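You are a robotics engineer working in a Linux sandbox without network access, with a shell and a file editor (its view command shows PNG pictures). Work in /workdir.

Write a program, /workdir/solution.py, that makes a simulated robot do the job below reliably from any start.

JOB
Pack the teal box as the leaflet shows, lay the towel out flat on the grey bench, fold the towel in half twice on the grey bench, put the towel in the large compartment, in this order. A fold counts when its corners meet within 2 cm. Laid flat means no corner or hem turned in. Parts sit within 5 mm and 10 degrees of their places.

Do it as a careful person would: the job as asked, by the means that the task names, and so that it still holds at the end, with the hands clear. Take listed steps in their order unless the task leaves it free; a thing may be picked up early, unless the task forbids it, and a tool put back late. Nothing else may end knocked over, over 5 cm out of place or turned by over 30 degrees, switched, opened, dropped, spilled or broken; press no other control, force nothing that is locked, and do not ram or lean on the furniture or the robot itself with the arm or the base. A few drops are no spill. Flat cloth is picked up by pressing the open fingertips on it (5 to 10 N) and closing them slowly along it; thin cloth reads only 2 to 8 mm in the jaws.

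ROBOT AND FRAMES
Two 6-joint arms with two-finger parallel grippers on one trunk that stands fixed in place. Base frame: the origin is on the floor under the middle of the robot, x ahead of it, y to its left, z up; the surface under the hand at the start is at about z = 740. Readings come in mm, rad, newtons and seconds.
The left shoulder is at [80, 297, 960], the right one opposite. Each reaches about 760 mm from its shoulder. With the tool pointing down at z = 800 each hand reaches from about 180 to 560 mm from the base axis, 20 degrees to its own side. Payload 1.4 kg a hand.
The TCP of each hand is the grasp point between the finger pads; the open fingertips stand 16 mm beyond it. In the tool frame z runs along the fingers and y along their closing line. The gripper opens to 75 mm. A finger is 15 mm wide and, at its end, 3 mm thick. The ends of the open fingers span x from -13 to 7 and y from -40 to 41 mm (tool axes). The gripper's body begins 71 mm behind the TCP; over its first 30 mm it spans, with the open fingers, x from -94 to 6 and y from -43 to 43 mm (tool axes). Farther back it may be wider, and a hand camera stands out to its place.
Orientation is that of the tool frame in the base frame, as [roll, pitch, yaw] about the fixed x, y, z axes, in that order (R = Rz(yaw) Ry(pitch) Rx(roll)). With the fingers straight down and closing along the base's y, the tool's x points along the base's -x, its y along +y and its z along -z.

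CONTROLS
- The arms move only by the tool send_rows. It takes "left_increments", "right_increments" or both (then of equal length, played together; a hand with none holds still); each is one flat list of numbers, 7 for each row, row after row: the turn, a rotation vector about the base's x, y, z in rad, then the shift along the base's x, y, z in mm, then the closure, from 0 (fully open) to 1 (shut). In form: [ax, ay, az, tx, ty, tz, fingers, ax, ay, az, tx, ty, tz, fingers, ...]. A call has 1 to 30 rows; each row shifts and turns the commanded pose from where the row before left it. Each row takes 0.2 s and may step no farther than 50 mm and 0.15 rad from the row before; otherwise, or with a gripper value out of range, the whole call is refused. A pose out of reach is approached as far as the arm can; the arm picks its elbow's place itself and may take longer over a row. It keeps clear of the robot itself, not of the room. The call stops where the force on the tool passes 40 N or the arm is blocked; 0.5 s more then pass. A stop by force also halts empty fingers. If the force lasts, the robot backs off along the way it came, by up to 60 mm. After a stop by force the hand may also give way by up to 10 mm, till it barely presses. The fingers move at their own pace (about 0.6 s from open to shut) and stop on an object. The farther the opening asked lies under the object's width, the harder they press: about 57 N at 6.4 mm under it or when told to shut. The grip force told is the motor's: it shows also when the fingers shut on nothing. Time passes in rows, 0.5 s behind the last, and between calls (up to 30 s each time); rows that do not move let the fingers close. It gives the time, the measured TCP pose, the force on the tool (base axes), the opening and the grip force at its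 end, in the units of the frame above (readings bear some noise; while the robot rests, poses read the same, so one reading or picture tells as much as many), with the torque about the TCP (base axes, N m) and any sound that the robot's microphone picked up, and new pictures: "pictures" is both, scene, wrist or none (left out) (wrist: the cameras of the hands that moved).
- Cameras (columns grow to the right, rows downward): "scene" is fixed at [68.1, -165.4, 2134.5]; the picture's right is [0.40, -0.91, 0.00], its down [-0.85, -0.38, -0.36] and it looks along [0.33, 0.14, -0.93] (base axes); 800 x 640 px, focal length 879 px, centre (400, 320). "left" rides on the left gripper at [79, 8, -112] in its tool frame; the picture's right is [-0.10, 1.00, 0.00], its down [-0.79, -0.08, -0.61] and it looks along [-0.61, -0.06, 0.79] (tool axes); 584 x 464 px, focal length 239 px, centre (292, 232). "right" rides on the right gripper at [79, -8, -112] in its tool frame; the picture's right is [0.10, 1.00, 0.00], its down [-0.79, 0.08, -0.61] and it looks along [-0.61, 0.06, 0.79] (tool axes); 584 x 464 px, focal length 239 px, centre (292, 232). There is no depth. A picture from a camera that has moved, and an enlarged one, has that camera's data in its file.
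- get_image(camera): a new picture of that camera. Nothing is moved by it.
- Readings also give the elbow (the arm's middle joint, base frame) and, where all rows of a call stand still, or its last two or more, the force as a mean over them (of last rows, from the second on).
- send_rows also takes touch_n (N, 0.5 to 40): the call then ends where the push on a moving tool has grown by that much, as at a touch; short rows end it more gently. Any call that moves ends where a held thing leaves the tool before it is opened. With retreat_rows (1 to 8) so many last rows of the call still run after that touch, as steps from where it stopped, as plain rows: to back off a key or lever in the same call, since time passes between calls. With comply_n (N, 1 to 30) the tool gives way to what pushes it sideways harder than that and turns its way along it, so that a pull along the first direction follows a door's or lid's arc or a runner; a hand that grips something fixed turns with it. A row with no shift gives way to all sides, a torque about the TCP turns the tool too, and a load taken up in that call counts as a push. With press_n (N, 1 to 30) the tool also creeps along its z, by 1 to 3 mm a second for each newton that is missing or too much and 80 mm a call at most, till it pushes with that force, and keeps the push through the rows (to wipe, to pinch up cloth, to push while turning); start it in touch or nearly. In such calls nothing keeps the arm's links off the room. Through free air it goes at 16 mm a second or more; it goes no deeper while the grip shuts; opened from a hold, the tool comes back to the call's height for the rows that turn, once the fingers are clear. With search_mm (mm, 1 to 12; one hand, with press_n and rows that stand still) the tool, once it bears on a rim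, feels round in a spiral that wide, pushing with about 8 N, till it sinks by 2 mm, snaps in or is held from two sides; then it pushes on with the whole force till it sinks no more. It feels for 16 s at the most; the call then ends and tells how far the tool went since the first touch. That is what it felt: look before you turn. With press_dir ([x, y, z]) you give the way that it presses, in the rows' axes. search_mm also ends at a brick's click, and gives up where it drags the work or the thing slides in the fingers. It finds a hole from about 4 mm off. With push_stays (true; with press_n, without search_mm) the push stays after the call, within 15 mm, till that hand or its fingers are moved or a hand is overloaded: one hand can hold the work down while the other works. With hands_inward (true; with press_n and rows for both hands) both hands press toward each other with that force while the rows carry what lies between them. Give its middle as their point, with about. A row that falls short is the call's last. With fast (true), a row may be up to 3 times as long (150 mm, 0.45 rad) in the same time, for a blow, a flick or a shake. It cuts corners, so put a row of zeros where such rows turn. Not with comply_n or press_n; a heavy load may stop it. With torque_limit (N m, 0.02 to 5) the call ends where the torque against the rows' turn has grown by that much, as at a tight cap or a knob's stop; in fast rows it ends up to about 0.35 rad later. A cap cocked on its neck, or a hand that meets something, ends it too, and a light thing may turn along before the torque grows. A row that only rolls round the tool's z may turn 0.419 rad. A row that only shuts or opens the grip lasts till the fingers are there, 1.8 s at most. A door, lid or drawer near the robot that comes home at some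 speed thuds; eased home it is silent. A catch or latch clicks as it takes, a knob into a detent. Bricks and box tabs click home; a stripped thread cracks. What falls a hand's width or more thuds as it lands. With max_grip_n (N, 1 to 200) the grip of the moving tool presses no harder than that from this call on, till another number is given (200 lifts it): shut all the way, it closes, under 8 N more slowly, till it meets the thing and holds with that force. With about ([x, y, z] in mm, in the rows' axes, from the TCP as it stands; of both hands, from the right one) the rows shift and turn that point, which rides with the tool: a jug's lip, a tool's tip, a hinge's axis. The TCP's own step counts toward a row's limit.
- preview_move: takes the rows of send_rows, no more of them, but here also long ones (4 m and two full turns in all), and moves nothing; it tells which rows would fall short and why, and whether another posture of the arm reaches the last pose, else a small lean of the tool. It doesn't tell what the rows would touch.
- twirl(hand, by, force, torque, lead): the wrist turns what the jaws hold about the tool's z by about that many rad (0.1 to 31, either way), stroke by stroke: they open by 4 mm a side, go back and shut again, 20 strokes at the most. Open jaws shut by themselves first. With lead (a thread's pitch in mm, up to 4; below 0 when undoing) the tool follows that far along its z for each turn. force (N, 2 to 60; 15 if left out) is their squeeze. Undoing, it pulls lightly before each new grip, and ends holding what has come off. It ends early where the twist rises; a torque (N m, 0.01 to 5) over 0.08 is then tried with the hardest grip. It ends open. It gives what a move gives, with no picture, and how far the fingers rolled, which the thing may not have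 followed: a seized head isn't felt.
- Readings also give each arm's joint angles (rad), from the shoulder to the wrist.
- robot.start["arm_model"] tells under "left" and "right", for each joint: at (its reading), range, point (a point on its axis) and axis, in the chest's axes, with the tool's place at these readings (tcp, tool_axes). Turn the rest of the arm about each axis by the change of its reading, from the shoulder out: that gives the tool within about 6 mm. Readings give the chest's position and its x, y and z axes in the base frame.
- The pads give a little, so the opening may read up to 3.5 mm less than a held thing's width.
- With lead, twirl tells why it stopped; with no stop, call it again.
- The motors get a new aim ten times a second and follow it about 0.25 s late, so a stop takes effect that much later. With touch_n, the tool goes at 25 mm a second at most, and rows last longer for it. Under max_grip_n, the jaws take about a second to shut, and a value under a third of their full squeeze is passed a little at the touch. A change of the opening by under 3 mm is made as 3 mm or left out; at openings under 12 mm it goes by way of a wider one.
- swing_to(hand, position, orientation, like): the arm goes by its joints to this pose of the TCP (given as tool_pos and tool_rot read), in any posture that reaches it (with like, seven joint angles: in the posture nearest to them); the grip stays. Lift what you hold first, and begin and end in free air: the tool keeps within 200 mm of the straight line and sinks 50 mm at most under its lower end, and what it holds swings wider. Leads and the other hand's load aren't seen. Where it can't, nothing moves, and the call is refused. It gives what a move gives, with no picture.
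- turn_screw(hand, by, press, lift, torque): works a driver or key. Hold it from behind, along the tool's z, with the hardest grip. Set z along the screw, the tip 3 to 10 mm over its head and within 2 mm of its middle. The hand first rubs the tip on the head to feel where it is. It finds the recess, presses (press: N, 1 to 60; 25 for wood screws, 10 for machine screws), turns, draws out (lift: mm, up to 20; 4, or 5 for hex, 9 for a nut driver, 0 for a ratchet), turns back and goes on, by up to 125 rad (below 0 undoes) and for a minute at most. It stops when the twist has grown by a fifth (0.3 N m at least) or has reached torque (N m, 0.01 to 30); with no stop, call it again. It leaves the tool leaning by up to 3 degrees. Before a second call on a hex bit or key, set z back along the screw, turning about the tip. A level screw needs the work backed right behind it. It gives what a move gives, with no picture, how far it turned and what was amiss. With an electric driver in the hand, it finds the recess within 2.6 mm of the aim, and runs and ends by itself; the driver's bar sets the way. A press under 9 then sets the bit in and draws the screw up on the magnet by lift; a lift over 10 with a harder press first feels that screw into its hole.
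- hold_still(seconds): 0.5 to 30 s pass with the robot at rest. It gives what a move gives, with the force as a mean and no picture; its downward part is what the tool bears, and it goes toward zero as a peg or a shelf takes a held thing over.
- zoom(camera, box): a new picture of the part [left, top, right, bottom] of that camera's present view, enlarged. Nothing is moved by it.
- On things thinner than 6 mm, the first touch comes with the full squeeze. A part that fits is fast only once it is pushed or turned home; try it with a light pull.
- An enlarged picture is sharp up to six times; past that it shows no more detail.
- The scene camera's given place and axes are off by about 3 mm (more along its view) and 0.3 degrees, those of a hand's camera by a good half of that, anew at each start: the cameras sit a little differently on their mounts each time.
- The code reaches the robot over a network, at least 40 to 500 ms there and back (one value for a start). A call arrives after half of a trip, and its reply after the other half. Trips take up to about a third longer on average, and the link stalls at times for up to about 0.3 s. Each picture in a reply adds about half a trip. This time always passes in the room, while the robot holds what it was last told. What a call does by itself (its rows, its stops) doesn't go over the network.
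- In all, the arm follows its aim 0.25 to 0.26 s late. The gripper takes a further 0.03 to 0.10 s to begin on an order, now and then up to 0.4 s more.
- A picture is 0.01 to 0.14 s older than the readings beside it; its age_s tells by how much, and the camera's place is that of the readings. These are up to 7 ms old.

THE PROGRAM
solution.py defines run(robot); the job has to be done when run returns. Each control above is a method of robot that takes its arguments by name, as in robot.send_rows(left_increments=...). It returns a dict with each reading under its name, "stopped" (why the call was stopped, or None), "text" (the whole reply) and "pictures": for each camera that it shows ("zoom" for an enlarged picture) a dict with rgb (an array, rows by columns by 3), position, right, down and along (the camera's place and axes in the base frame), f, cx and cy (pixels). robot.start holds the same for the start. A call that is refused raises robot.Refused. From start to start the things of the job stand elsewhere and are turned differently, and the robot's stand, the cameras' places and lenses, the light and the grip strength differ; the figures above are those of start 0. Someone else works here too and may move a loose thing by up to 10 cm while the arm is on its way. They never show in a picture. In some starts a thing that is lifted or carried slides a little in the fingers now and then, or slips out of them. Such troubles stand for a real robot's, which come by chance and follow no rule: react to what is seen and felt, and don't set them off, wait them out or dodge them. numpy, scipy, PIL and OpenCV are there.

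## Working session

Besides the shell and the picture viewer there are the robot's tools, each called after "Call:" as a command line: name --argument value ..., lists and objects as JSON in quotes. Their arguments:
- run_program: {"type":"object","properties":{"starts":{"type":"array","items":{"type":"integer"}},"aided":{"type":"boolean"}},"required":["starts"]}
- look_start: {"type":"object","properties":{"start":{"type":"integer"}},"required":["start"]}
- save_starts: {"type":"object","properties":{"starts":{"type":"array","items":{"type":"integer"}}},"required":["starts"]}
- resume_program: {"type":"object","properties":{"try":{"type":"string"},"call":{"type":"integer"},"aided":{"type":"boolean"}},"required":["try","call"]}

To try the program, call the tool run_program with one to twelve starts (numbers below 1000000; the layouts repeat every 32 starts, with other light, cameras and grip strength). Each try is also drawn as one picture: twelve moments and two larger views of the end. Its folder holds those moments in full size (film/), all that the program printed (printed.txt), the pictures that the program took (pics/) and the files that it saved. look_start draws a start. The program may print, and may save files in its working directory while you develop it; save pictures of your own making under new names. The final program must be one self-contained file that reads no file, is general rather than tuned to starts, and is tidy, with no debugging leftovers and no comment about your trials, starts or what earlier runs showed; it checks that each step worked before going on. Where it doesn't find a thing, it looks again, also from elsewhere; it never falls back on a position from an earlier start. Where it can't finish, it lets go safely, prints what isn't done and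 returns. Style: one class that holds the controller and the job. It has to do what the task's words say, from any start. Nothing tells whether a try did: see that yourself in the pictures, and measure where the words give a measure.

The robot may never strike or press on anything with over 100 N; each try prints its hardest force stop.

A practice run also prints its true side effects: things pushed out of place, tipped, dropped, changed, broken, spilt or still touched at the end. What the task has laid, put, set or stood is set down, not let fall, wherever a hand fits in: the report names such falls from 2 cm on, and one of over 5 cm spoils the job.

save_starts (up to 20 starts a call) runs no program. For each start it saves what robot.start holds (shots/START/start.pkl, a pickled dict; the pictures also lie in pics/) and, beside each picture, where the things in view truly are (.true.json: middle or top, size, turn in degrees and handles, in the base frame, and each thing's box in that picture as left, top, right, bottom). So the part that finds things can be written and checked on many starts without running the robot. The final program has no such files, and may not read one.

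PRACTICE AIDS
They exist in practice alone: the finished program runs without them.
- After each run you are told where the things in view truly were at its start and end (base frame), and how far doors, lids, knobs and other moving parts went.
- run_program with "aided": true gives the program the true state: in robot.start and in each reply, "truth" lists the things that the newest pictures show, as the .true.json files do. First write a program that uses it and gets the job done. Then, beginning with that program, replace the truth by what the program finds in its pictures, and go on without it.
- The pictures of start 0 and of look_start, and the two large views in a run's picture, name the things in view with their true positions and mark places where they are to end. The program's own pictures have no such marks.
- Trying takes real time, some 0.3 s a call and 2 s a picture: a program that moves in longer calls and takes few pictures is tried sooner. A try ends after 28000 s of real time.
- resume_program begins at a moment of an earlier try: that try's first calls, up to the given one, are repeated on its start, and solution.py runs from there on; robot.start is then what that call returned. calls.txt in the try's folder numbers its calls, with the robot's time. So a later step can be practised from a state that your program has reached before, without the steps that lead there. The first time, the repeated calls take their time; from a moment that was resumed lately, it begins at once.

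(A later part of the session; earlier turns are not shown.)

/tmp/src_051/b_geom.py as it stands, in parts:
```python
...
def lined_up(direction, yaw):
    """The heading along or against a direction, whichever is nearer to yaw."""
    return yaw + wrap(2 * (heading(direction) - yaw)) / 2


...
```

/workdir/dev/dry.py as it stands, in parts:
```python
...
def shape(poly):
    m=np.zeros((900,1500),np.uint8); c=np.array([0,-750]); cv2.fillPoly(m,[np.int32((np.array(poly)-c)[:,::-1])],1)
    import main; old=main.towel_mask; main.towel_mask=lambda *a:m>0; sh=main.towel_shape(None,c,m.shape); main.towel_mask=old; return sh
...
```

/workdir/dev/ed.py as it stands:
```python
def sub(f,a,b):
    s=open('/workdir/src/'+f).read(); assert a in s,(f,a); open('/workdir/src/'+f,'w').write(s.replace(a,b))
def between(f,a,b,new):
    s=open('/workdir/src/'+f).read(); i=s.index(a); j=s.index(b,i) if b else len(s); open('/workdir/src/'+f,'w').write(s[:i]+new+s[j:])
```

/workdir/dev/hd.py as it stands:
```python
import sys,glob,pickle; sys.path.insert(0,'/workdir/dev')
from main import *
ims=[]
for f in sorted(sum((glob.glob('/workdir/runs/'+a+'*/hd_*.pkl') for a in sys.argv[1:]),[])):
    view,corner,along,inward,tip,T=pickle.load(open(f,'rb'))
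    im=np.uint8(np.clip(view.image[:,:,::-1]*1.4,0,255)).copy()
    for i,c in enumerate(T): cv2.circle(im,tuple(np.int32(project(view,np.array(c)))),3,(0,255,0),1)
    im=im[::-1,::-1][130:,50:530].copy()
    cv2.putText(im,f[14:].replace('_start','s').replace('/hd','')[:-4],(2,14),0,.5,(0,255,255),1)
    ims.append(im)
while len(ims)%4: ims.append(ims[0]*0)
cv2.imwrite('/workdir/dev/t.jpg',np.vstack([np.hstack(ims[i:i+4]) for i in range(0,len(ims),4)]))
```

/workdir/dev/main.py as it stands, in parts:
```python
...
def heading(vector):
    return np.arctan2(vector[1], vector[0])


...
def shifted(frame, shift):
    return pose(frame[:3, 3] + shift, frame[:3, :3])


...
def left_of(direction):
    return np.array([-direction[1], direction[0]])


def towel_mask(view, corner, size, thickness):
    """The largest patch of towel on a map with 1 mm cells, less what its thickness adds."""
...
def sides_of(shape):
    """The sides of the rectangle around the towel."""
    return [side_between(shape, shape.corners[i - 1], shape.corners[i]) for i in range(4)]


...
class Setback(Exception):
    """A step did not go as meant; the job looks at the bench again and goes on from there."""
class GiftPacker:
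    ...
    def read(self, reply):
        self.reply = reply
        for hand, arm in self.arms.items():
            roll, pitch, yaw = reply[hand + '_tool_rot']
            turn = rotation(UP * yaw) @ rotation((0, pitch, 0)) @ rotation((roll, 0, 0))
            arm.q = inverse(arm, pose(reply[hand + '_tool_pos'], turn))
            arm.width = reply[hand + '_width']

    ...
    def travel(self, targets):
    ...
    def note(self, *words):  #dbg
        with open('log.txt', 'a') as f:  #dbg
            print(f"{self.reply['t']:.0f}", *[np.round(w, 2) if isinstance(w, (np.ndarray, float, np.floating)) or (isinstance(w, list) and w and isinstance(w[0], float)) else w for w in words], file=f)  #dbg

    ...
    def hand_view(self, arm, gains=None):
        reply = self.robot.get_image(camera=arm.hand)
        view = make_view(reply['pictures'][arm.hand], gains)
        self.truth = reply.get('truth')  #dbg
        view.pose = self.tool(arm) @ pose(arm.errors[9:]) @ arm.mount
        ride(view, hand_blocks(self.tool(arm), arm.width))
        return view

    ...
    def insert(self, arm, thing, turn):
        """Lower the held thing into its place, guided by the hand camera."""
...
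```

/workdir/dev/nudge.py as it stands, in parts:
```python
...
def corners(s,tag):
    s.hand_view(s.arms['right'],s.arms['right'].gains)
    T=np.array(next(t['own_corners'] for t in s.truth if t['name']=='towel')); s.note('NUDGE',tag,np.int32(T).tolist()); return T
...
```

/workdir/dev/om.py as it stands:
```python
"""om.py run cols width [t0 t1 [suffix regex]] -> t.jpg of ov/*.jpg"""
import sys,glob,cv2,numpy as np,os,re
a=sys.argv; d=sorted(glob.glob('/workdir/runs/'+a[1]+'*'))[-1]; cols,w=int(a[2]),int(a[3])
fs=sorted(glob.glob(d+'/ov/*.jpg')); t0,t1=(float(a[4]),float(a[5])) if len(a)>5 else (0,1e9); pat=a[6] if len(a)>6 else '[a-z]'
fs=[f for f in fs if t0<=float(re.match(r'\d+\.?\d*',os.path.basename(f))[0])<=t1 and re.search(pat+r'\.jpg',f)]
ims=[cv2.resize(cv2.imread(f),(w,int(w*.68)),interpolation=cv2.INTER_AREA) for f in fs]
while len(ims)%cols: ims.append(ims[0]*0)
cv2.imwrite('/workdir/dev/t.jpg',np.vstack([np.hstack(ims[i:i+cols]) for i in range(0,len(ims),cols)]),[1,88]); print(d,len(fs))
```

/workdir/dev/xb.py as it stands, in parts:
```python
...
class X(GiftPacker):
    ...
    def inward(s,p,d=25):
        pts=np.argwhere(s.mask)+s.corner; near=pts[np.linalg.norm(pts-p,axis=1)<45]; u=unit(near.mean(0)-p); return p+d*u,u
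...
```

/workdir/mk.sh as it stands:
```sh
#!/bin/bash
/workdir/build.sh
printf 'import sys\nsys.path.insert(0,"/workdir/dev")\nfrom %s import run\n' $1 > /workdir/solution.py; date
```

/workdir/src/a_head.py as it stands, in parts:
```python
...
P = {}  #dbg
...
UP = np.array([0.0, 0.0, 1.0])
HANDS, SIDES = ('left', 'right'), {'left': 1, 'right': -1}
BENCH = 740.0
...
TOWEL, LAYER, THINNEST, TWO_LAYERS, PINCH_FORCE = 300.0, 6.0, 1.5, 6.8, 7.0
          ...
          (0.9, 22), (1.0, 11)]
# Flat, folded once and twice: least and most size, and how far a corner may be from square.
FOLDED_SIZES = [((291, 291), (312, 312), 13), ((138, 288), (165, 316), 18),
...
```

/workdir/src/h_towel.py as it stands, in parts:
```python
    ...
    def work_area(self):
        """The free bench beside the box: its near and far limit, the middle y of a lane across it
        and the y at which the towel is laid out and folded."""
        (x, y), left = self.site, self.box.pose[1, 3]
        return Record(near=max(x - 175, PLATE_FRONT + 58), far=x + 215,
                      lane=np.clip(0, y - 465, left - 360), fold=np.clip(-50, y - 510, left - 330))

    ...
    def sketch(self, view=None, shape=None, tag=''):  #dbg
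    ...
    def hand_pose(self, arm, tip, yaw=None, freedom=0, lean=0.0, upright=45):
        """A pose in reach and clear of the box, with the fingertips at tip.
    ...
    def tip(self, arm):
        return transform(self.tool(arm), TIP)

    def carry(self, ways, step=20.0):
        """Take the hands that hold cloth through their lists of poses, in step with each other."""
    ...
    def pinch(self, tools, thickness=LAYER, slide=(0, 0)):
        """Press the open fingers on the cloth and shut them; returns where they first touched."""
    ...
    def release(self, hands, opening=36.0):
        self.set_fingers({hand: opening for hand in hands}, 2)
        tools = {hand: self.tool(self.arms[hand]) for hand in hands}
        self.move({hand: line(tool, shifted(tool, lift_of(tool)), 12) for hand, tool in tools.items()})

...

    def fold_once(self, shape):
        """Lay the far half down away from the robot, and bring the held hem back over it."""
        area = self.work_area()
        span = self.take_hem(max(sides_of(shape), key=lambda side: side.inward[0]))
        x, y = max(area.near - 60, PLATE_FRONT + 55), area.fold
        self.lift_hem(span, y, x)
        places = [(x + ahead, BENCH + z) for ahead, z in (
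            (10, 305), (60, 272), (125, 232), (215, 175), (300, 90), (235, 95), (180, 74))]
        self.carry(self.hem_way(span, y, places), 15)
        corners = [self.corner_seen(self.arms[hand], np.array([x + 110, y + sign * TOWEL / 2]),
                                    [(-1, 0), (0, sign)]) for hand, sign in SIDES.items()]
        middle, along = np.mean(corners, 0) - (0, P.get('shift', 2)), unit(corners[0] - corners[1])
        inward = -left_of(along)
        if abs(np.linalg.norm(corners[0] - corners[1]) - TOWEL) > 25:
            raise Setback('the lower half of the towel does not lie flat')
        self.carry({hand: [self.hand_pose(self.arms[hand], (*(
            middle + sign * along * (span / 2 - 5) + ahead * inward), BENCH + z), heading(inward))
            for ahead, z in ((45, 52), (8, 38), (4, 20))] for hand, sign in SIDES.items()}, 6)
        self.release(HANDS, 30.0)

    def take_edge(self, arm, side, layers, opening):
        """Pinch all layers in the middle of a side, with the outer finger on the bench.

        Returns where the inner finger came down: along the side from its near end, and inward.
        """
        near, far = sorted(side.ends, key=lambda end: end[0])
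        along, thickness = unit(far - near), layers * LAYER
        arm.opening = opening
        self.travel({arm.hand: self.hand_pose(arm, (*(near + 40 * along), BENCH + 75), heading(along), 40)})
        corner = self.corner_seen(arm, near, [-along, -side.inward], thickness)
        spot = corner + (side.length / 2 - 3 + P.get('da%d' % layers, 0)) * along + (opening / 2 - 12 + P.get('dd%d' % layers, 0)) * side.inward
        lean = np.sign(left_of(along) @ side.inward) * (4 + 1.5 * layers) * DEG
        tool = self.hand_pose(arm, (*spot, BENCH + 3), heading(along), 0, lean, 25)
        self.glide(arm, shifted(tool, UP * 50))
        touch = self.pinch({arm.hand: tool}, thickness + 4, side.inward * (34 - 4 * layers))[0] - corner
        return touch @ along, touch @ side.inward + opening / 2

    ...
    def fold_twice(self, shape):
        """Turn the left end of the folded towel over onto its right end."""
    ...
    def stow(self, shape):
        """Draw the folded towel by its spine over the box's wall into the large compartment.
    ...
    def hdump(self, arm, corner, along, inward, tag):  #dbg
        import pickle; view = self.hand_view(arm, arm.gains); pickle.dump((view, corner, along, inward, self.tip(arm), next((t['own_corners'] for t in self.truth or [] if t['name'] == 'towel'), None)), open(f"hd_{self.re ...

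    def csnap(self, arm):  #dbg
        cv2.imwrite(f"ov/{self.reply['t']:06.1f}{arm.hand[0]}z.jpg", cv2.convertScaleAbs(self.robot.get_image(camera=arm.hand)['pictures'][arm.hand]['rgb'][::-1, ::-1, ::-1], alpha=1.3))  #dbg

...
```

Call:
resume_program --try "048_start0" --call 398 --aided true

```text
start 0: the program ran to its end; ended at 929 s after 45 calls; force stops 0; side effects: none; picture: runs/058_start0/film.png
truly, at the start (base frame, mm): foam inlay middle [635.0, 134.0, 750.0], turned 85.0 degrees; orange lotion bottle middle [376.0, 214.0, 772.0], turned 136.0 degrees; blue lotion bottle middle [534.0, 235.0, 772.0], turned -24.0 degrees; green lotion bottle middle [272.0, 22.0, 772.0], turned -104.0 degrees; red lotion bottle middle [483.0, 174.0, 772.0], turned 137.0 degrees; purple wrapped soap middle [333.0, 145.0, 762.0], turned 62.0 degrees; pink wrapped soap middle [491.0, 114.0, 762.0], turned 138.0 degrees; cream wrapped soap middle [290.0, 210.0, 762.0], turned 22.0 degrees; towel middle [428.0, -43.0, 762.0], its own corners [[413.0, 33.0, 766.0], [473.0, -33.0, 743.0], [455.0, 34.0, 743.0], [333.0, -156.0, 744.0]], 27% lying open; grey bench top [595.0, -230.0, 740.0], turned -90.0 degrees; large compartment top [392.0, 380.0, 744.0], turned -90.0 degrees; teal box middle [440.0, 380.0, 758.0], turned -90.0 degrees; pink sample box middle [445.0, 605.0, 748.0], turned 0.0 degrees; white mailer right inner wall middle [310.0, 621.0, 741.0], turned to 0.0 degrees (shut 90.0, open 0.0)
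truly, at the end (base frame, mm): foam inlay middle [538.0, 378.0, 754.0], turned -90.0 degrees; orange lotion bottle middle [559.0, 448.0, 776.0], turned 106.0 degrees; blue lotion bottle middle [560.0, 402.0, 776.0], turned -8.0 degrees; green lotion bottle middle [558.0, 354.0, 776.0], turned 15.0 degrees; red lotion bottle middle [558.0, 308.0, 776.0], turned -177.0 degrees; purple wrapped soap middle [516.0, 441.0, 766.0], turned 90.0 degrees; pink wrapped soap middle [517.0, 378.0, 766.0], turned 90.0 degrees; cream wrapped soap middle [516.0, 315.0, 766.0], turned 90.0 degrees; towel middle [405.0, -111.0, 754.0], its own corners [[333.0, -174.0, 749.0], [355.0, -178.0, 783.0], [349.0, -170.0, 783.0], [337.0, -189.0, 743.0]], 27% lying open; grey bench top [595.0, -230.0, 740.0], turned -90.0 degrees; large compartment top [390.0, 379.0, 744.0], turned -90.0 degrees; white mailer right inner wall middle [310.0, 621.0, 741.0], turned to 0.0 degrees (shut 90.0, open 0.0); white mailer right wall top middle [310.0, 655.0, 741.0], turned to 0.0 degrees (shut 90.0, open 0.0); white mailer right outer wall middle [310.0, 690.0, 741.0], turned to -0.0 degrees (shut 90.0, open 0.0); white mailer right back ear middle [396.0, 700.0, 741.0], turned to 0.0 degrees (shut 90.0, open 0.0); pink sample box middle [445.0, 605.0, 748.0], turned 0.0 degrees
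truly, parts that move: white mailer right inner wall turns from 90 (shut) to 0 (open) degrees: 0 at the start, 0 to 0 on the way, 0 at the end; white mailer right front ear turns from 90 (shut) to 0 (open) degrees: -0 at the start, -0 to -0 on the way, -0 at the end; white mailer right wall top turns from 90 (shut) to 0 (open) degrees: 0 at the start, 0 to 0 on the way, 0 at the end; white mailer right outer wall turns from 90 (shut) to 0 (open) degrees: -0 at the start, -0 to -0 on the way, -0 at the end; white mailer front wall turns from 90 (shut) to 0 (open) degrees: 0 at the start, 0 to 0 on the way, 0 at the end; white mailer right back ear turns from 90 (shut) to 0 (open) degrees: 0 at the start, 0 to 0 on the way, 0 at the end
```

Call:
resume_program --try "048_start0" --call 398 --aided true

```text
start 0: the program ran to its end; ended at 916 s after 45 calls; force stops 0; side effects: none; picture: runs/059_start0/film.png
truly, at the start (base frame, mm): foam inlay middle [635.0, 134.0, 750.0], turned 85.0 degrees; orange lotion bottle middle [376.0, 214.0, 772.0], turned 136.0 degrees; blue lotion bottle middle [534.0, 235.0, 772.0], turned -24.0 degrees; green lotion bottle middle [272.0, 22.0, 772.0], turned -104.0 degrees; red lotion bottle middle [483.0, 174.0, 772.0], turned 137.0 degrees; purple wrapped soap middle [333.0, 145.0, 762.0], turned 62.0 degrees; pink wrapped soap middle [491.0, 114.0, 762.0], turned 138.0 degrees; cream wrapped soap middle [290.0, 210.0, 762.0], turned 22.0 degrees; towel middle [428.0, -43.0, 762.0], its own corners [[413.0, 33.0, 766.0], [473.0, -33.0, 743.0], [455.0, 34.0, 743.0], [333.0, -156.0, 744.0]], 27% lying open; grey bench top [595.0, -230.0, 740.0], turned -90.0 degrees; large compartment top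 [392.0, 380.0, 744.0], turned -90.0 degrees; teal box middle [440.0, 380.0, 758.0], turned -90.0 degrees; pink sample box middle [445.0, 605.0, 748.0], turned 0.0 degrees; white mailer right inner wall middle [310.0, 621.0, 741.0], turned to 0.0 degrees (shut 90.0, open 0.0)
truly, at the end (base frame, mm): foam inlay middle [538.0, 378.0, 754.0], turned -90.0 degrees; orange lotion bottle middle [559.0, 448.0, 776.0], turned 106.0 degrees; blue lotion bottle middle [560.0, 402.0, 776.0], turned -8.0 degrees; green lotion bottle middle [558.0, 354.0, 776.0], turned 15.0 degrees; red lotion bottle middle [558.0, 308.0, 776.0], turned -177.0 degrees; purple wrapped soap middle [516.0, 441.0, 766.0], turned 90.0 degrees; pink wrapped soap middle [517.0, 378.0, 766.0], turned 90.0 degrees; cream wrapped soap middle [516.0, 315.0, 766.0], turned 90.0 degrees; towel middle [419.0, -106.0, 752.0], its own corners [[346.0, -185.0, 746.0], [349.0, -161.0, 769.0], [351.0, -152.0, 763.0], [341.0, -179.0, 743.0]], 29% lying open; grey bench top [595.0, -230.0, 740.0], turned -90.0 degrees; large compartment top [390.0, 379.0, 744.0], turned -90.0 degrees; white mailer right inner wall middle [310.0, 621.0, 741.0], turned to 0.0 degrees (shut 90.0, open 0.0); white mailer right wall top middle [310.0, 655.0, 741.0], turned to 0.0 degrees (shut 90.0, open 0.0); white mailer right outer wall middle [310.0, 690.0, 741.0], turned to -0.0 degrees (shut 90.0, open 0.0); white mailer right back ear middle [396.0, 700.0, 741.0], turned to 0.0 degrees (shut 90.0, open 0.0); pink sample box middle [445.0, 605.0, 748.0], turned 0.0 degrees
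truly, parts that move: white mailer right inner wall turns from 90 (shut) to 0 (open) degrees: 0 at the start, 0 to 0 on the way, 0 at the end; white mailer right front ear turns from 90 (shut) to 0 (open) degrees: -0 at the start, -0 to -0 on the way, -0 at the end; white mailer right wall top turns from 90 (shut) to 0 (open) degrees: 0 at the start, 0 to 0 on the way, 0 at the end; white mailer right outer wall turns from 90 (shut) to 0 (open) degrees: -0 at the start, -0 to -0 on the way, -0 at the end; white mailer front wall turns from 90 (shut) to 0 (open) degrees: 0 at the start, 0 to 0 on the way, 0 at the end; white mailer right back ear turns from 90 (shut) to 0 (open) degrees: 0 at the start, 0 to 0 on the way, 0 at the end
```

Call:
resume_program --try "048_start0" --call 398 --aided true

```text
start 0: the program ran to its end; ended at 920 s after 45 calls; force stops 0; side effects: none; picture: runs/060_start0/film.png
truly, at the start (base frame, mm): foam inlay middle [635.0, 134.0, 750.0], turned 85.0 degrees; orange lotion bottle middle [376.0, 214.0, 772.0], turned 136.0 degrees; blue lotion bottle middle [534.0, 235.0, 772.0], turned -24.0 degrees; green lotion bottle middle [272.0, 22.0, 772.0], turned -104.0 degrees; red lotion bottle middle [483.0, 174.0, 772.0], turned 137.0 degrees; purple wrapped soap middle [333.0, 145.0, 762.0], turned 62.0 degrees; pink wrapped soap middle [491.0, 114.0, 762.0], turned 138.0 degrees; cream wrapped soap middle [290.0, 210.0, 762.0], turned 22.0 degrees; towel middle [428.0, -43.0, 762.0], its own corners [[413.0, 33.0, 766.0], [473.0, -33.0, 743.0], [455.0, 34.0, 743.0], [333.0, -156.0, 744.0]], 27% lying open; grey bench top [595.0, -230.0, 740.0], turned -90.0 degrees; large compartment top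 [392.0, 380.0, 744.0], turned -90.0 degrees; teal box middle [440.0, 380.0, 758.0], turned -90.0 degrees; pink sample box middle [445.0, 605.0, 748.0], turned 0.0 degrees; white mailer right inner wall middle [310.0, 621.0, 741.0], turned to 0.0 degrees (shut 90.0, open 0.0)
truly, at the end (base frame, mm): foam inlay middle [538.0, 378.0, 754.0], turned -90.0 degrees; orange lotion bottle middle [559.0, 448.0, 776.0], turned 106.0 degrees; blue lotion bottle middle [560.0, 402.0, 776.0], turned -8.0 degrees; green lotion bottle middle [558.0, 354.0, 776.0], turned 15.0 degrees; red lotion bottle middle [558.0, 308.0, 776.0], turned -177.0 degrees; purple wrapped soap middle [516.0, 441.0, 766.0], turned 90.0 degrees; pink wrapped soap middle [517.0, 378.0, 766.0], turned 90.0 degrees; cream wrapped soap middle [516.0, 315.0, 766.0], turned 90.0 degrees; towel middle [407.0, -104.0, 753.0], its own corners [[335.0, -176.0, 748.0], [348.0, -162.0, 765.0], [340.0, -147.0, 774.0], [338.0, -184.0, 743.0]], 28% lying open; grey bench top [595.0, -230.0, 740.0], turned -90.0 degrees; large compartment top [390.0, 379.0, 744.0], turned -90.0 degrees; white mailer right inner wall middle [310.0, 621.0, 741.0], turned to 0.0 degrees (shut 90.0, open 0.0); white mailer right wall top middle [310.0, 655.0, 741.0], turned to 0.0 degrees (shut 90.0, open 0.0); white mailer right outer wall middle [310.0, 690.0, 741.0], turned to -0.0 degrees (shut 90.0, open 0.0); white mailer right back ear middle [396.0, 700.0, 741.0], turned to 0.0 degrees (shut 90.0, open 0.0); pink sample box middle [445.0, 605.0, 748.0], turned 0.0 degrees
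truly, parts that move: white mailer right inner wall turns from 90 (shut) to 0 (open) degrees: 0 at the start, 0 to 0 on the way, 0 at the end; white mailer right front ear turns from 90 (shut) to 0 (open) degrees: -0 at the start, -0 to -0 on the way, -0 at the end; white mailer right wall top turns from 90 (shut) to 0 (open) degrees: 0 at the start, 0 to 0 on the way, 0 at the end; white mailer right outer wall turns from 90 (shut) to 0 (open) degrees: -0 at the start, -0 to -0 on the way, -0 at the end; white mailer front wall turns from 90 (shut) to 0 (open) degrees: 0 at the start, 0 to 0 on the way, 0 at the end; white mailer right back ear turns from 90 (shut) to 0 (open) degrees: 0 at the start, 0 to 0 on the way, 0 at the end
```

Call:
resume_program --try "048_start0" --call 398 --aided true

```text
start 0: the program ran to its end; ended at 920 s after 45 calls; force stops 0; side effects: none; picture: runs/061_start0/film.png
truly, at the start (base frame, mm): foam inlay middle [635.0, 134.0, 750.0], turned 85.0 degrees; orange lotion bottle middle [376.0, 214.0, 772.0], turned 136.0 degrees; blue lotion bottle middle [534.0, 235.0, 772.0], turned -24.0 degrees; green lotion bottle middle [272.0, 22.0, 772.0], turned -104.0 degrees; red lotion bottle middle [483.0, 174.0, 772.0], turned 137.0 degrees; purple wrapped soap middle [333.0, 145.0, 762.0], turned 62.0 degrees; pink wrapped soap middle [491.0, 114.0, 762.0], turned 138.0 degrees; cream wrapped soap middle [290.0, 210.0, 762.0], turned 22.0 degrees; towel middle [428.0, -43.0, 762.0], its own corners [[413.0, 33.0, 766.0], [473.0, -33.0, 743.0], [455.0, 34.0, 743.0], [333.0, -156.0, 744.0]], 27% lying open; grey bench top [595.0, -230.0, 740.0], turned -90.0 degrees; large compartment top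 [392.0, 380.0, 744.0], turned -90.0 degrees; teal box middle [440.0, 380.0, 758.0], turned -90.0 degrees; pink sample box middle [445.0, 605.0, 748.0], turned 0.0 degrees; white mailer right inner wall middle [310.0, 621.0, 741.0], turned to 0.0 degrees (shut 90.0, open 0.0)
truly, at the end (base frame, mm): foam inlay middle [538.0, 378.0, 754.0], turned -90.0 degrees; orange lotion bottle middle [559.0, 448.0, 776.0], turned 106.0 degrees; blue lotion bottle middle [560.0, 402.0, 776.0], turned -8.0 degrees; green lotion bottle middle [558.0, 354.0, 776.0], turned 15.0 degrees; red lotion bottle middle [558.0, 308.0, 776.0], turned -177.0 degrees; purple wrapped soap middle [516.0, 441.0, 766.0], turned 90.0 degrees; pink wrapped soap middle [517.0, 378.0, 766.0], turned 90.0 degrees; cream wrapped soap middle [516.0, 315.0, 766.0], turned 90.0 degrees; towel middle [402.0, -106.0, 755.0], its own corners [[328.0, -178.0, 748.0], [343.0, -165.0, 774.0], [337.0, -161.0, 779.0], [331.0, -181.0, 743.0]], 26% lying open; grey bench top [595.0, -230.0, 740.0], turned -90.0 degrees; large compartment top [390.0, 379.0, 744.0], turned -90.0 degrees; white mailer right inner wall middle [310.0, 621.0, 741.0], turned to 0.0 degrees (shut 90.0, open 0.0); white mailer right wall top middle [310.0, 655.0, 741.0], turned to 0.0 degrees (shut 90.0, open 0.0); white mailer right outer wall middle [310.0, 690.0, 741.0], turned to -0.0 degrees (shut 90.0, open 0.0); white mailer right back ear middle [396.0, 700.0, 741.0], turned to 0.0 degrees (shut 90.0, open 0.0); pink sample box middle [445.0, 605.0, 748.0], turned 0.0 degrees
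truly, parts that move: white mailer right inner wall turns from 90 (shut) to 0 (open) degrees: 0 at the start, 0 to 0 on the way, 0 at the end; white mailer right front ear turns from 90 (shut) to 0 (open) degrees: -0 at the start, -0 to -0 on the way, -0 at the end; white mailer right wall top turns from 90 (shut) to 0 (open) degrees: 0 at the start, 0 to 0 on the way, 0 at the end; white mailer right outer wall turns from 90 (shut) to 0 (open) degrees: -0 at the start, -0 to -0 on the way, -0 at the end; white mailer front wall turns from 90 (shut) to 0 (open) degrees: 0 at the start, 0 to 0 on the way, 0 at the end; white mailer right back ear turns from 90 (shut) to 0 (open) degrees: 0 at the start, 0 to 0 on the way, 0 at the end
```

```bash
cd /workdir; python dev/fe.py 057 058 059 060 061; python dev/hd.py 057 058 059 060 061
```

```text
/057_start0 826 F1 top-bottom L (-1,-18) R (-3,7) ['5.2', '5.2'] [] 0.48 [149. 300.] D329 [7, 7, 4, 
            878 F2 (-11,-2) (-11,-26) (-8,-30) E31 ['5.9'] ['71.37 33.52'] [] 0.25 [147. 161.] D215 [6, 6, 6, 
/058_start0 826 F1 top-bottom L (0,-10) R (-5,16) ['5.6', '4.2'] [] 0.48 [148. 298.] D329 [7, 7, 3, 
            884 F2 (6,-8) (-16,-4) (-12,-19) E22 ['6.6'] ['71.79 34.38'] [] 0.24 [144. 152.] D207 [3, 3, 2, 
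/059_start0 826 F1 top-bottom L (-5,-25) R (5,1) ['3.8', '4.2'] [] 0.48 [148. 303.] D331 [6, 6, 4, 
            875 F2 (-2,-9) (-5,-33) (-10,-27) E33 ['3.8'] ['71.7 35.21'] [] 0.26 [146. 166.] D216 [8, 8, 6, 
/060_start0 826 F1 top-bottom L (0,-13) R (-4,15) ['3.8', '3.8'] [] 0.48 [148. 299.] D331 [4, 4, 2, 
            879 F2 (8,-15) (-5,-29) (-2,-37) E37 ['5.6'] ['72.42 28.82'] [] 0.25 [145. 160.] D215 [3, 3, 9, 
/061_start0 826 F1 top-bottom L (-4,-17) R (-2,9) ['3.8', '5.9'] [] 0.48 [148. 298.] D329 [5, 3, 3, 
            880 F2 (6,-4) (-9,-17) (-6,-20) E20 ['6.6'] ['72.39 40.42'] [] 0.24 [147. 150.] D208 [3, 3, 1, 
```

View /workdir/dev/t.jpg

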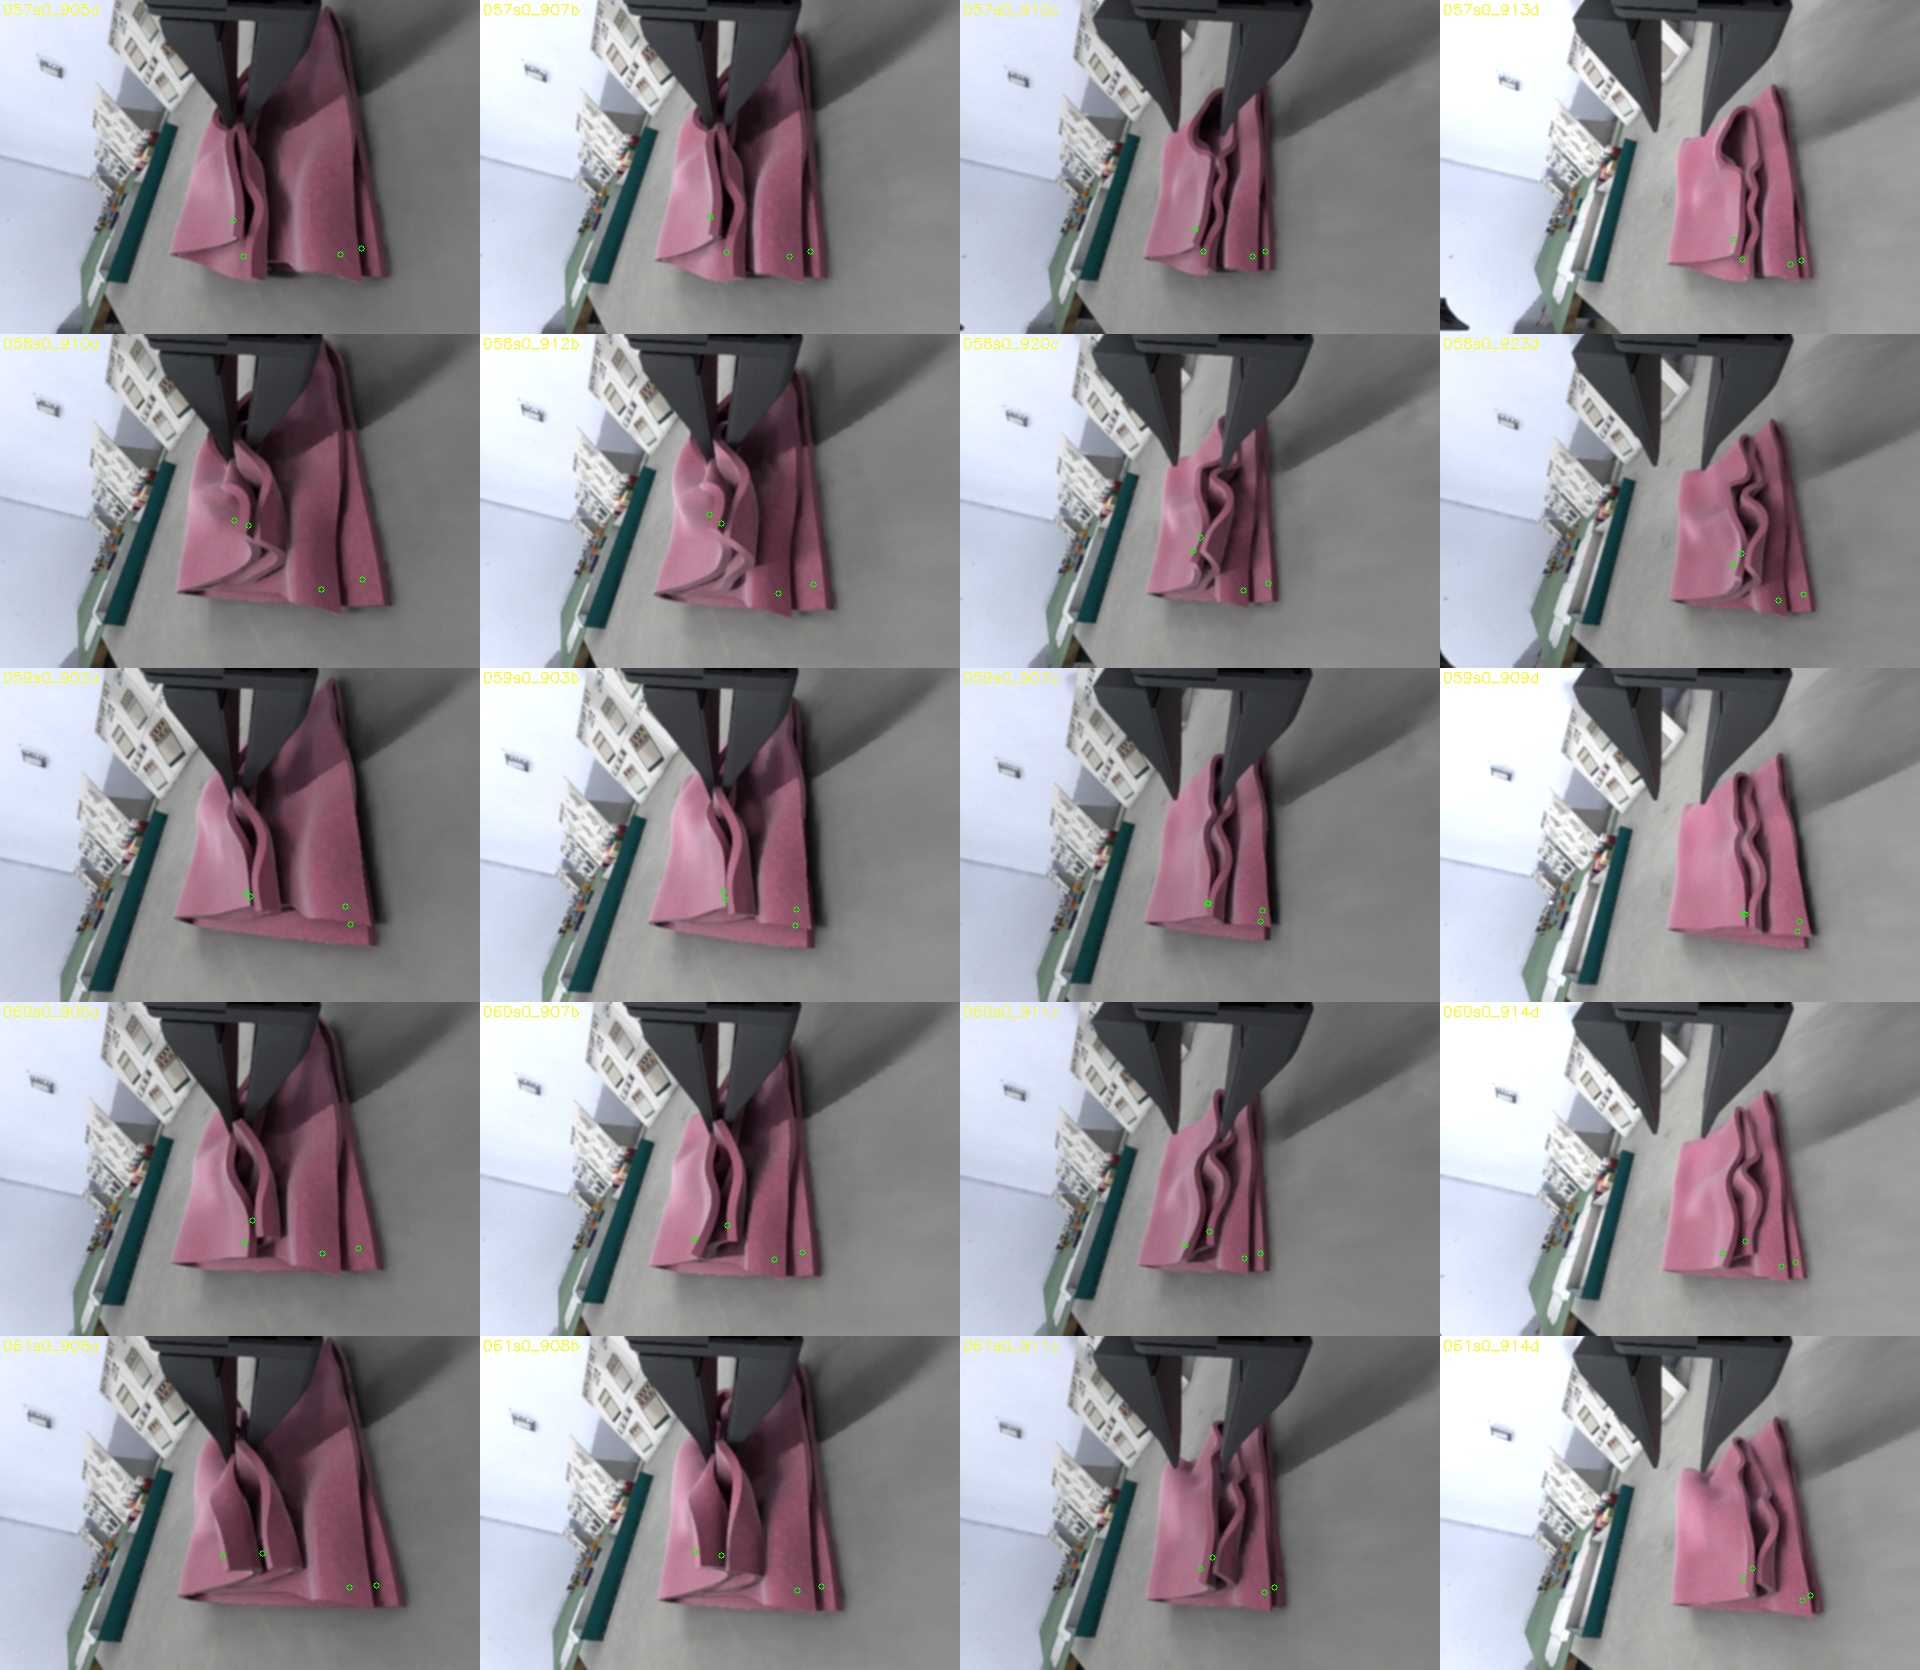

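```bash
cd /workdir; cp src/h_towel.py /tmp/h_lean60.py; cat > /tmp/e3.py <<'E'
import sys; sys.path.insert(0,'/workdir/dev')
from ed import *
between('h_towel.py',"    def fold_twice(","    def stow(",'''    def fold_twice(self, shape):
        """Lift the folded towel by its middle, so that its halves hang together, and lay it down."""
        arm, side = self.arms['right'], max(sides_of(shape), key=lambda side: side.inward[0])
        middle, along, across = shape.corners.mean(0), side.inward, left_of(side.inward)
        arm.opening = P.get('op', 56.0)
        tool = self.hand_pose(arm, (*middle, BENCH + 3), heading(along), 0, 0, 15)
        self.travel({arm.hand: shifted(tool, UP * 75)})
        self.hdump(arm, middle, along, across, 'a')  #dbg
        corner = np.round(middle) - 200
        points = np.argwhere(towel_mask(self.hand_view(arm, arm.gains), corner, (400, 400), 2 * LAYER)) + corner - middle
        points = points[np.abs(points @ along + 20) < 30]
        error = np.percentile(points @ across, (0.5, 99.5)).mean()
        self.note('material', error, np.percentile(points @ across, (0.5, 99.5)))  #dbg
        touch = self.pinch({arm.hand: shifted(tool, np.r_[error * across, 0])}, 2 * LAYER + 4)[0]
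        self.note('material', (touch - middle) @ across - error, (self.tip(arm)[:2] - middle) @ across - error, (touch - middle) @ along)  #dbg
        self.hdump(arm, middle, along, across, 'b')  #dbg
        way = [self.hand_pose(arm, (*(middle + ahead * across), BENCH + z), heading(along), 0, 0, 15)
               for ahead, z in ((0, 60), (0, 170), (-90, 175), (-70, 140), (-40, 110), (20, 60), (70, 22))]
        self.carry({arm.hand: way[:2]}, 10); self.hdump(arm, middle, along, across, 'c'); self.sketch(tag='hang')
        self.carry({arm.hand: way[2:]}, 10); self.hdump(arm, middle, along, across, 'd')
        self.release([arm.hand], 44.0)

''')
E
python /tmp/e3.py; cat > dev/xr.txt <<'E'
state='048_start0/st_826.pkl'; steps=2; P=dict(shift=-2)
E
./mk.sh xr
```

```text
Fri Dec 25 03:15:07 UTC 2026
```

Call:
resume_program --try "048_start0" --call 398 --aided true

```text
start 0: the program ran to its end; ended at 920 s after 45 calls; force stops 0; side effects: none; picture: runs/062_start0/film.png
truly, at the start (base frame, mm): foam inlay middle [635.0, 134.0, 750.0], turned 85.0 degrees; orange lotion bottle middle [376.0, 214.0, 772.0], turned 136.0 degrees; blue lotion bottle middle [534.0, 235.0, 772.0], turned -24.0 degrees; green lotion bottle middle [272.0, 22.0, 772.0], turned -104.0 degrees; red lotion bottle middle [483.0, 174.0, 772.0], turned 137.0 degrees; purple wrapped soap middle [333.0, 145.0, 762.0], turned 62.0 degrees; pink wrapped soap middle [491.0, 114.0, 762.0], turned 138.0 degrees; cream wrapped soap middle [290.0, 210.0, 762.0], turned 22.0 degrees; towel middle [428.0, -43.0, 762.0], its own corners [[413.0, 33.0, 766.0], [473.0, -33.0, 743.0], [455.0, 34.0, 743.0], [333.0, -156.0, 744.0]], 27% lying open; grey bench top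 [595.0, -230.0, 740.0], turned -90.0 degrees; large compartment top [392.0, 380.0, 744.0], turned -90.0 degrees; teal box middle [440.0, 380.0, 758.0], turned -90.0 degrees; pink sample box middle [445.0, 605.0, 748.0], turned 0.0 degrees; white mailer right inner wall middle [310.0, 621.0, 741.0], turned to 0.0 degrees (shut 90.0, open 0.0)
truly, at the end (base frame, mm): foam inlay middle [538.0, 378.0, 754.0], turned -90.0 degrees; orange lotion bottle middle [559.0, 448.0, 776.0], turned 106.0 degrees; blue lotion bottle middle [560.0, 402.0, 776.0], turned -8.0 degrees; green lotion bottle middle [558.0, 354.0, 776.0], turned 15.0 degrees; red lotion bottle middle [558.0, 308.0, 776.0], turned -177.0 degrees; purple wrapped soap middle [516.0, 441.0, 766.0], turned 90.0 degrees; pink wrapped soap middle [517.0, 378.0, 766.0], turned 90.0 degrees; cream wrapped soap middle [516.0, 315.0, 766.0], turned 90.0 degrees; towel middle [424.0, -26.0, 754.0], its own corners [[348.0, -104.0, 751.0], [359.0, -54.0, 743.0], [359.0, -96.0, 743.0], [360.0, -116.0, 743.0]], 27% lying open; grey bench top [595.0, -230.0, 740.0], turned -90.0 degrees; large compartment top [390.0, 379.0, 744.0], turned -90.0 degrees; white mailer right inner wall middle [310.0, 621.0, 741.0], turned to 0.0 degrees (shut 90.0, open 0.0); white mailer right wall top middle [310.0, 655.0, 741.0], turned to 0.0 degrees (shut 90.0, open 0.0); white mailer right outer wall middle [310.0, 690.0, 741.0], turned to -0.0 degrees (shut 90.0, open 0.0); white mailer right back ear middle [396.0, 700.0, 741.0], turned to 0.0 degrees (shut 90.0, open 0.0); pink sample box middle [445.0, 605.0, 748.0], turned 0.0 degrees
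truly, parts that move: white mailer right inner wall turns from 90 (shut) to 0 (open) degrees: 0 at the start, 0 to 0 on the way, 0 at the end; white mailer right front ear turns from 90 (shut) to 0 (open) degrees: -0 at the start, -0 to -0 on the way, -0 at the end; white mailer right wall top turns from 90 (shut) to 0 (open) degrees: 0 at the start, 0 to 0 on the way, 0 at the end; white mailer right outer wall turns from 90 (shut) to 0 (open) degrees: -0 at the start, -0 to -0 on the way, -0 at the end; white mailer front wall turns from 90 (shut) to 0 (open) degrees: 0 at the start, 0 to 0 on the way, 0 at the end; white mailer right back ear turns from 90 (shut) to 0 (open) degrees: 0 at the start, 0 to 0 on the way, 0 at the end
```

```bash
cd /workdir; python dev/fe.py 062; awk '/STEP 1 /{p=1} p' runs/062_start0/log.txt | cut -c1-200; python dev/hd.py 062; cp dev/t.jpg /tmp/a.jpg; python dev/om.py 062 4 480 0 9999 t; python -c "
import cv2,numpy as np
cv2.imwrite('/workdir/dev/t.jpg',np.vstack([cv2.imread('/tmp/a.jpg'),cv2.imread('/workdir/dev/t.jpg')]))"
```

```text
/062_start0 826 F1 top-bottom L (-6,-16) R (-5,12) ['3.8', '4.2'] [] 0.48 [147. 299.] D330 [6, 4, 3, 
            875 F2 (0,42) (-11,-8) (1,-20) E62 ['7.7'] ['-2.57 [-146.8  141.6]', '-0.51 1.59 1.23'] [] 0.25 [146. 174.] D213 [11, 13, 1
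875 STEP 1 {'diagonal': 1, None: 3, 'triangle': 1, 'open': 2, 0: 1, 1: 1}
881 material -2.57 [-146.8  141.6]
884 approach [ 1.  -2.8 -3.3]
887 approach [-1.7  0.1 -1.1]
889 press [420.5 -58.6 746.5  56.3   3. ] None
892 press [420.7 -58.7 744.4  56.3   7.2] None
895 press [421.  -56.5 744.5   8.4  10.9] None
896 material -0.51 1.59 1.23
900 carried [419.1 -59.1 901.1  -0.5  -3.4  -8.9   7.7]
900 TOWEL [[356, -64, 775], [374, -27, 777], [374, -42, 755], [367, -48, 758]] 0.09 924.0
910 carried [421.4  10.4 767.1  -0.3  -3.9   5.1   7.7]
920 SHAPE 0.25 [146. 174.] D213 [11, 13, 13, 11] 113
920 TOWEL [[348, -104, 751], [359, -54, 743], [359, -96, 743], [360, -116, 743]] 0.27 782.0
/workdir/runs/062_start0 4
```

View /workdir/dev/t.jpg

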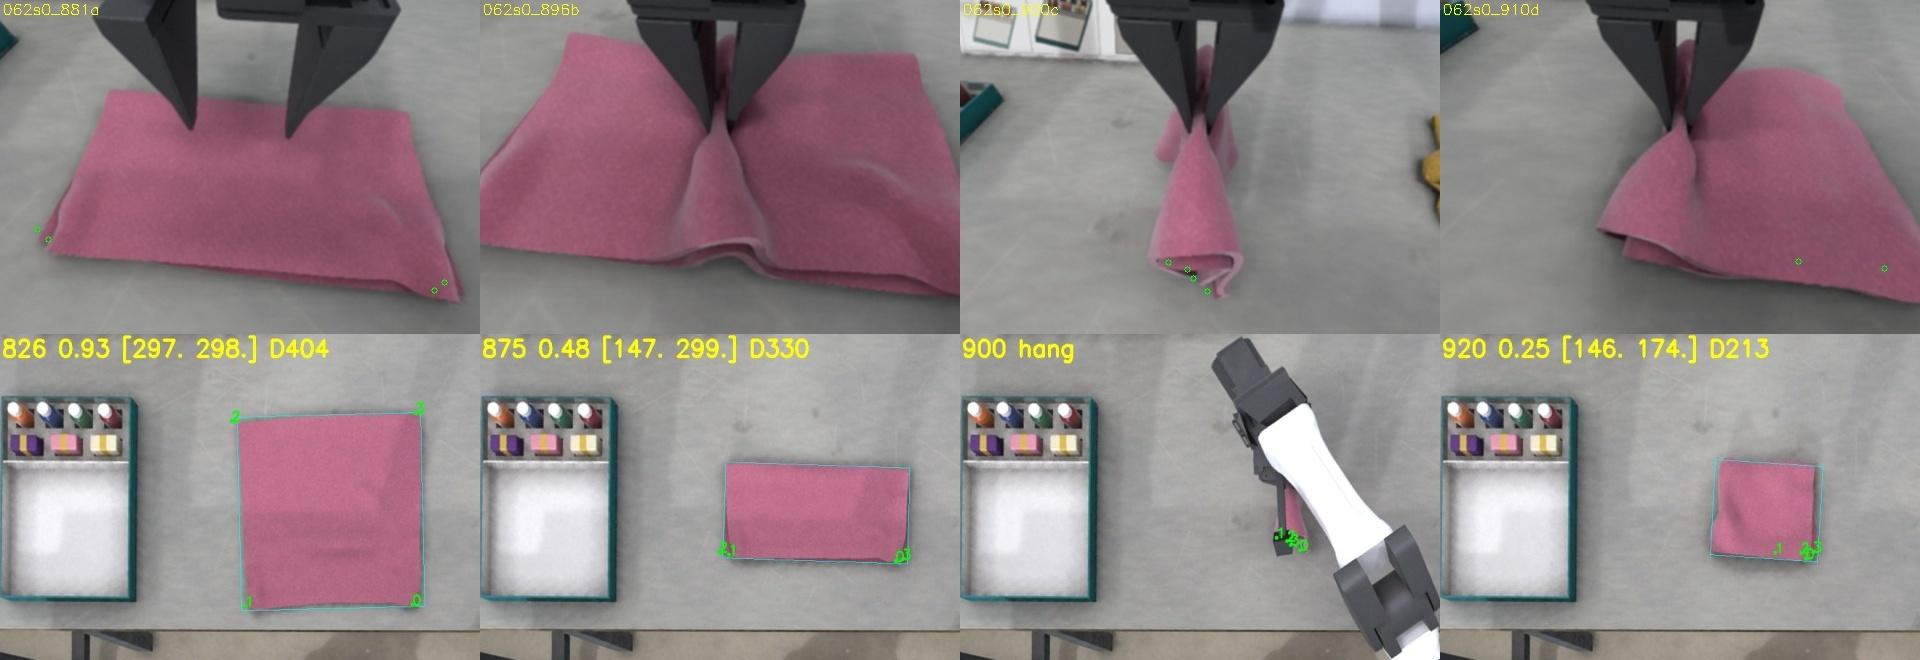

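```bash
cd /workdir; cat > /tmp/e4.py <<'E'
import sys; sys.path.insert(0,'/workdir/dev')
from ed import *
between('h_towel.py',"    def fold_once(","    def take_edge(",'''    def middle_seen(self, arm, guess, across):
        """The point halfway between the towel's two ends in this direction, next to the guess."""
        corner = np.round(guess) - 200
        view = self.hand_view(arm, arm.gains)
        points = np.argwhere(towel_mask(view, corner, (400, 400), LAYER * (1 + self.folds))) + corner - guess
        offsets = points[np.abs(points @ left_of(across)) < 30] @ across
        ends = np.percentile(offsets, (0.3, 99.7)) if len(offsets) else (0, 0)
        self.note('material', arm.hand, np.array(ends))  #dbg
        self.csnap(arm)  #dbg
        if abs(np.ptp(ends) - TOWEL) > 25:
            raise Setback('the towel is not where it was')
        return guess + np.mean(ends) * across

    def take_halfway(self, spots, across, opening):
        """Pinch the towel at spots halfway between its ends, closing across the fold to be."""
        tools = {}
        for hand, spot in spots.items():
            arm = self.arms[hand]
            arm.opening = opening
            yaw = lined_up(left_of(across), heading(spot - arm.base[:2]))
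            tools[hand] = self.hand_pose(arm, (*spot, BENCH + 3), yaw, 0, 0, 15)
        self.travel({hand: shifted(tool, UP * 75) for hand, tool in tools.items()})
        seen = {}  #dbg
        for hand, spot in spots.items():
            seen[hand] = self.middle_seen(self.arms[hand], spot, across)
            tools[hand] = shifted(tools[hand], np.r_[seen[hand] - spot, 0])
        touches = self.pinch(tools, LAYER * (1 + self.folds) + 2)
        self.note('material', *[np.r_[(t - seen[h]) @ across, (self.tip(self.arms[h])[:2] - seen[h]) @ across] for t, h in zip(touches, spots)])  #dbg

    def lay_folded(self, hands, start, way):
        """Lift the towel by its fold until both halves hang free, then draw it down this way."""
        tools = {hand: self.tool(self.arms[hand]) for hand in hands}
        here = np.mean([self.tip(self.arms[hand])[:2] for hand in hands], 0)
        places = [(*here, 60), (*here, 185), *((*(start + ahead * way), z) for ahead, z in P.get('lay', DRAWING))]
        ways = {hand: [self.hand_pose(self.arms[hand], self.tip(self.arms[hand]) * (1, 1, 0) + (
            x - here[0], y - here[1], BENCH + z), heading(-tool[:, 0]), 0, 0, 15) for x, y, z in places] for hand, tool in tools.items()}
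        self.carry({h: w[:2] for h, w in ways.items()}, 10); self.sketch(tag='hang'); ways = {h: w[2:] for h, w in ways.items()}  #dbg
        self.carry(ways, 10)
        for h in hands: self.csnap(self.arms[h])  #dbg
        self.release(hands, 44.0)

    def fold_once(self, shape):
        area, side = self.work_area(), max(sides_of(shape), key=lambda side: side.inward[0])
        middle, along = shape.corners.mean(0), left_of(side.inward)
        self.take_halfway({hand: middle + sign * (side.length / 2 - P.get('in1', 25)) * along
                           for hand, sign in SIDES.items()}, side.inward, P.get('op1', 46.0))
        self.lay_folded(HANDS, np.array([area.near + 10, area.fold]), side.inward)

''')
between('h_towel.py',"    def fold_twice(","    def stow(",'''    def fold_twice(self, shape):
        side = max(sides_of(shape), key=lambda side: side.inward[0])
        middle, across = shape.corners.mean(0) + P.get('in2', -10) * side.inward, left_of(side.inward)
        self.take_halfway({'right': middle}, across, P.get('op2', 56.0))
        self.lay_folded(['right'], middle - 130 * across, across)

''')
sub('a_head.py',"# Flat, folded once","DRAWING = [(0, 185), (20, 155), (70, 132), (115, 108), (170, 62), (215, 22)]\n# Flat, folded once")
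E
python /tmp/e4.py; grep -n "def lined_up" -A6 src/b_geom.py; cat > dev/fe.py <<'E'
"""fe.py runglob...: signed fold errors (symmetric folds)"""
import glob,re,sys,numpy as np
np.set_printoptions(linewidth=200)
for d in sorted(sum((glob.glob('/workdir/runs/'+a+'*') for a in sys.argv[1:]),[])):
    L=open(d+'/log.txt').read().split('\n'); idx=[i for i,l in enumerate(L) if ' SHAPE ' in l]; order=None
    C=lambda k: np.array(eval(re.search(r'\[\[.*\]\]',L[k+1])[0]))
    for a,b in zip(idx,idx[1:]):
        st=[l.split()[2] for l in L[a:b] if ' STEP ' in l]
        if not st or st[0]=='None' or 'TOWEL' not in L[a+1]: continue
        sb=[l[-30:] for l in L[a:b] if 'SETBACK' in l]; c0,c=C(a),C(b); f=lambda v:'(%d,%d)'%tuple(v[:2])
        w=[re.findall(r'\[(.*?)\]',l) for l in L[a:b] if ' carried ' in l]; w=[x.split()[-1] for x in w[0]] if w else ''
        mat=[' '.join(l.split()[2:]) for l in L[a:b] if ' material ' in l]
        hang=[np.array(eval(re.search(r'\[\[.*\]\]',l)[0]))[:,2] for l in L[a+2:b] if ' TOWEL ' in l]
        if st[0]=='0':
            near=np.argsort(c0[:,0]); far=near[2:]; near=near[:2]; nl,nr=near[np.argsort(-c0[near,1])]; fl,fr=far[np.argsort(-c0[far,1])]; order=[fl,nl,nr,fr]
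            print(d[-11:],L[a].split()[0],'F1 n-f L',f(c[nl]-c[fl]),'R',f(c[nr]-c[fr]),*w,*mat,*sb,'hang',hang[0][order] if hang else '',L[b].split(' ',2)[2][:-4])
        else:
            o=order or np.argsort(c[:,2]); dd=np.linalg.norm(c[:,None,:2]-c[:,:2],axis=2); m=c.mean(0)
            print(' '*11,L[a].split()[0],'F2' if st[0]=='1' else 'ST','E%d'%dd.max(),*[f(c[k]-m) for k in o],c[o,2]-740,*w,*mat,*sb,'hang',hang[0][o] if hang and st[0]=='1' else '',L[b].split(' ',2)[2][:-4])
E
cat > dev/xr.txt <<'E'
state='048_start0/st_826.pkl'; steps=2; folds=0
E
./mk.sh xr
```

```text
46:def lined_up(direction, yaw):
47-    """The heading along or against a direction, whichever is nearer to yaw."""
48-    return yaw + wrap(2 * (heading(direction) - yaw)) / 2
49-
50-
51-def transform(frame, points):
52-    return np.asarray(points, float) @ frame[:3, :3].T + frame[:3, 3]
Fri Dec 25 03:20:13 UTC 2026
```

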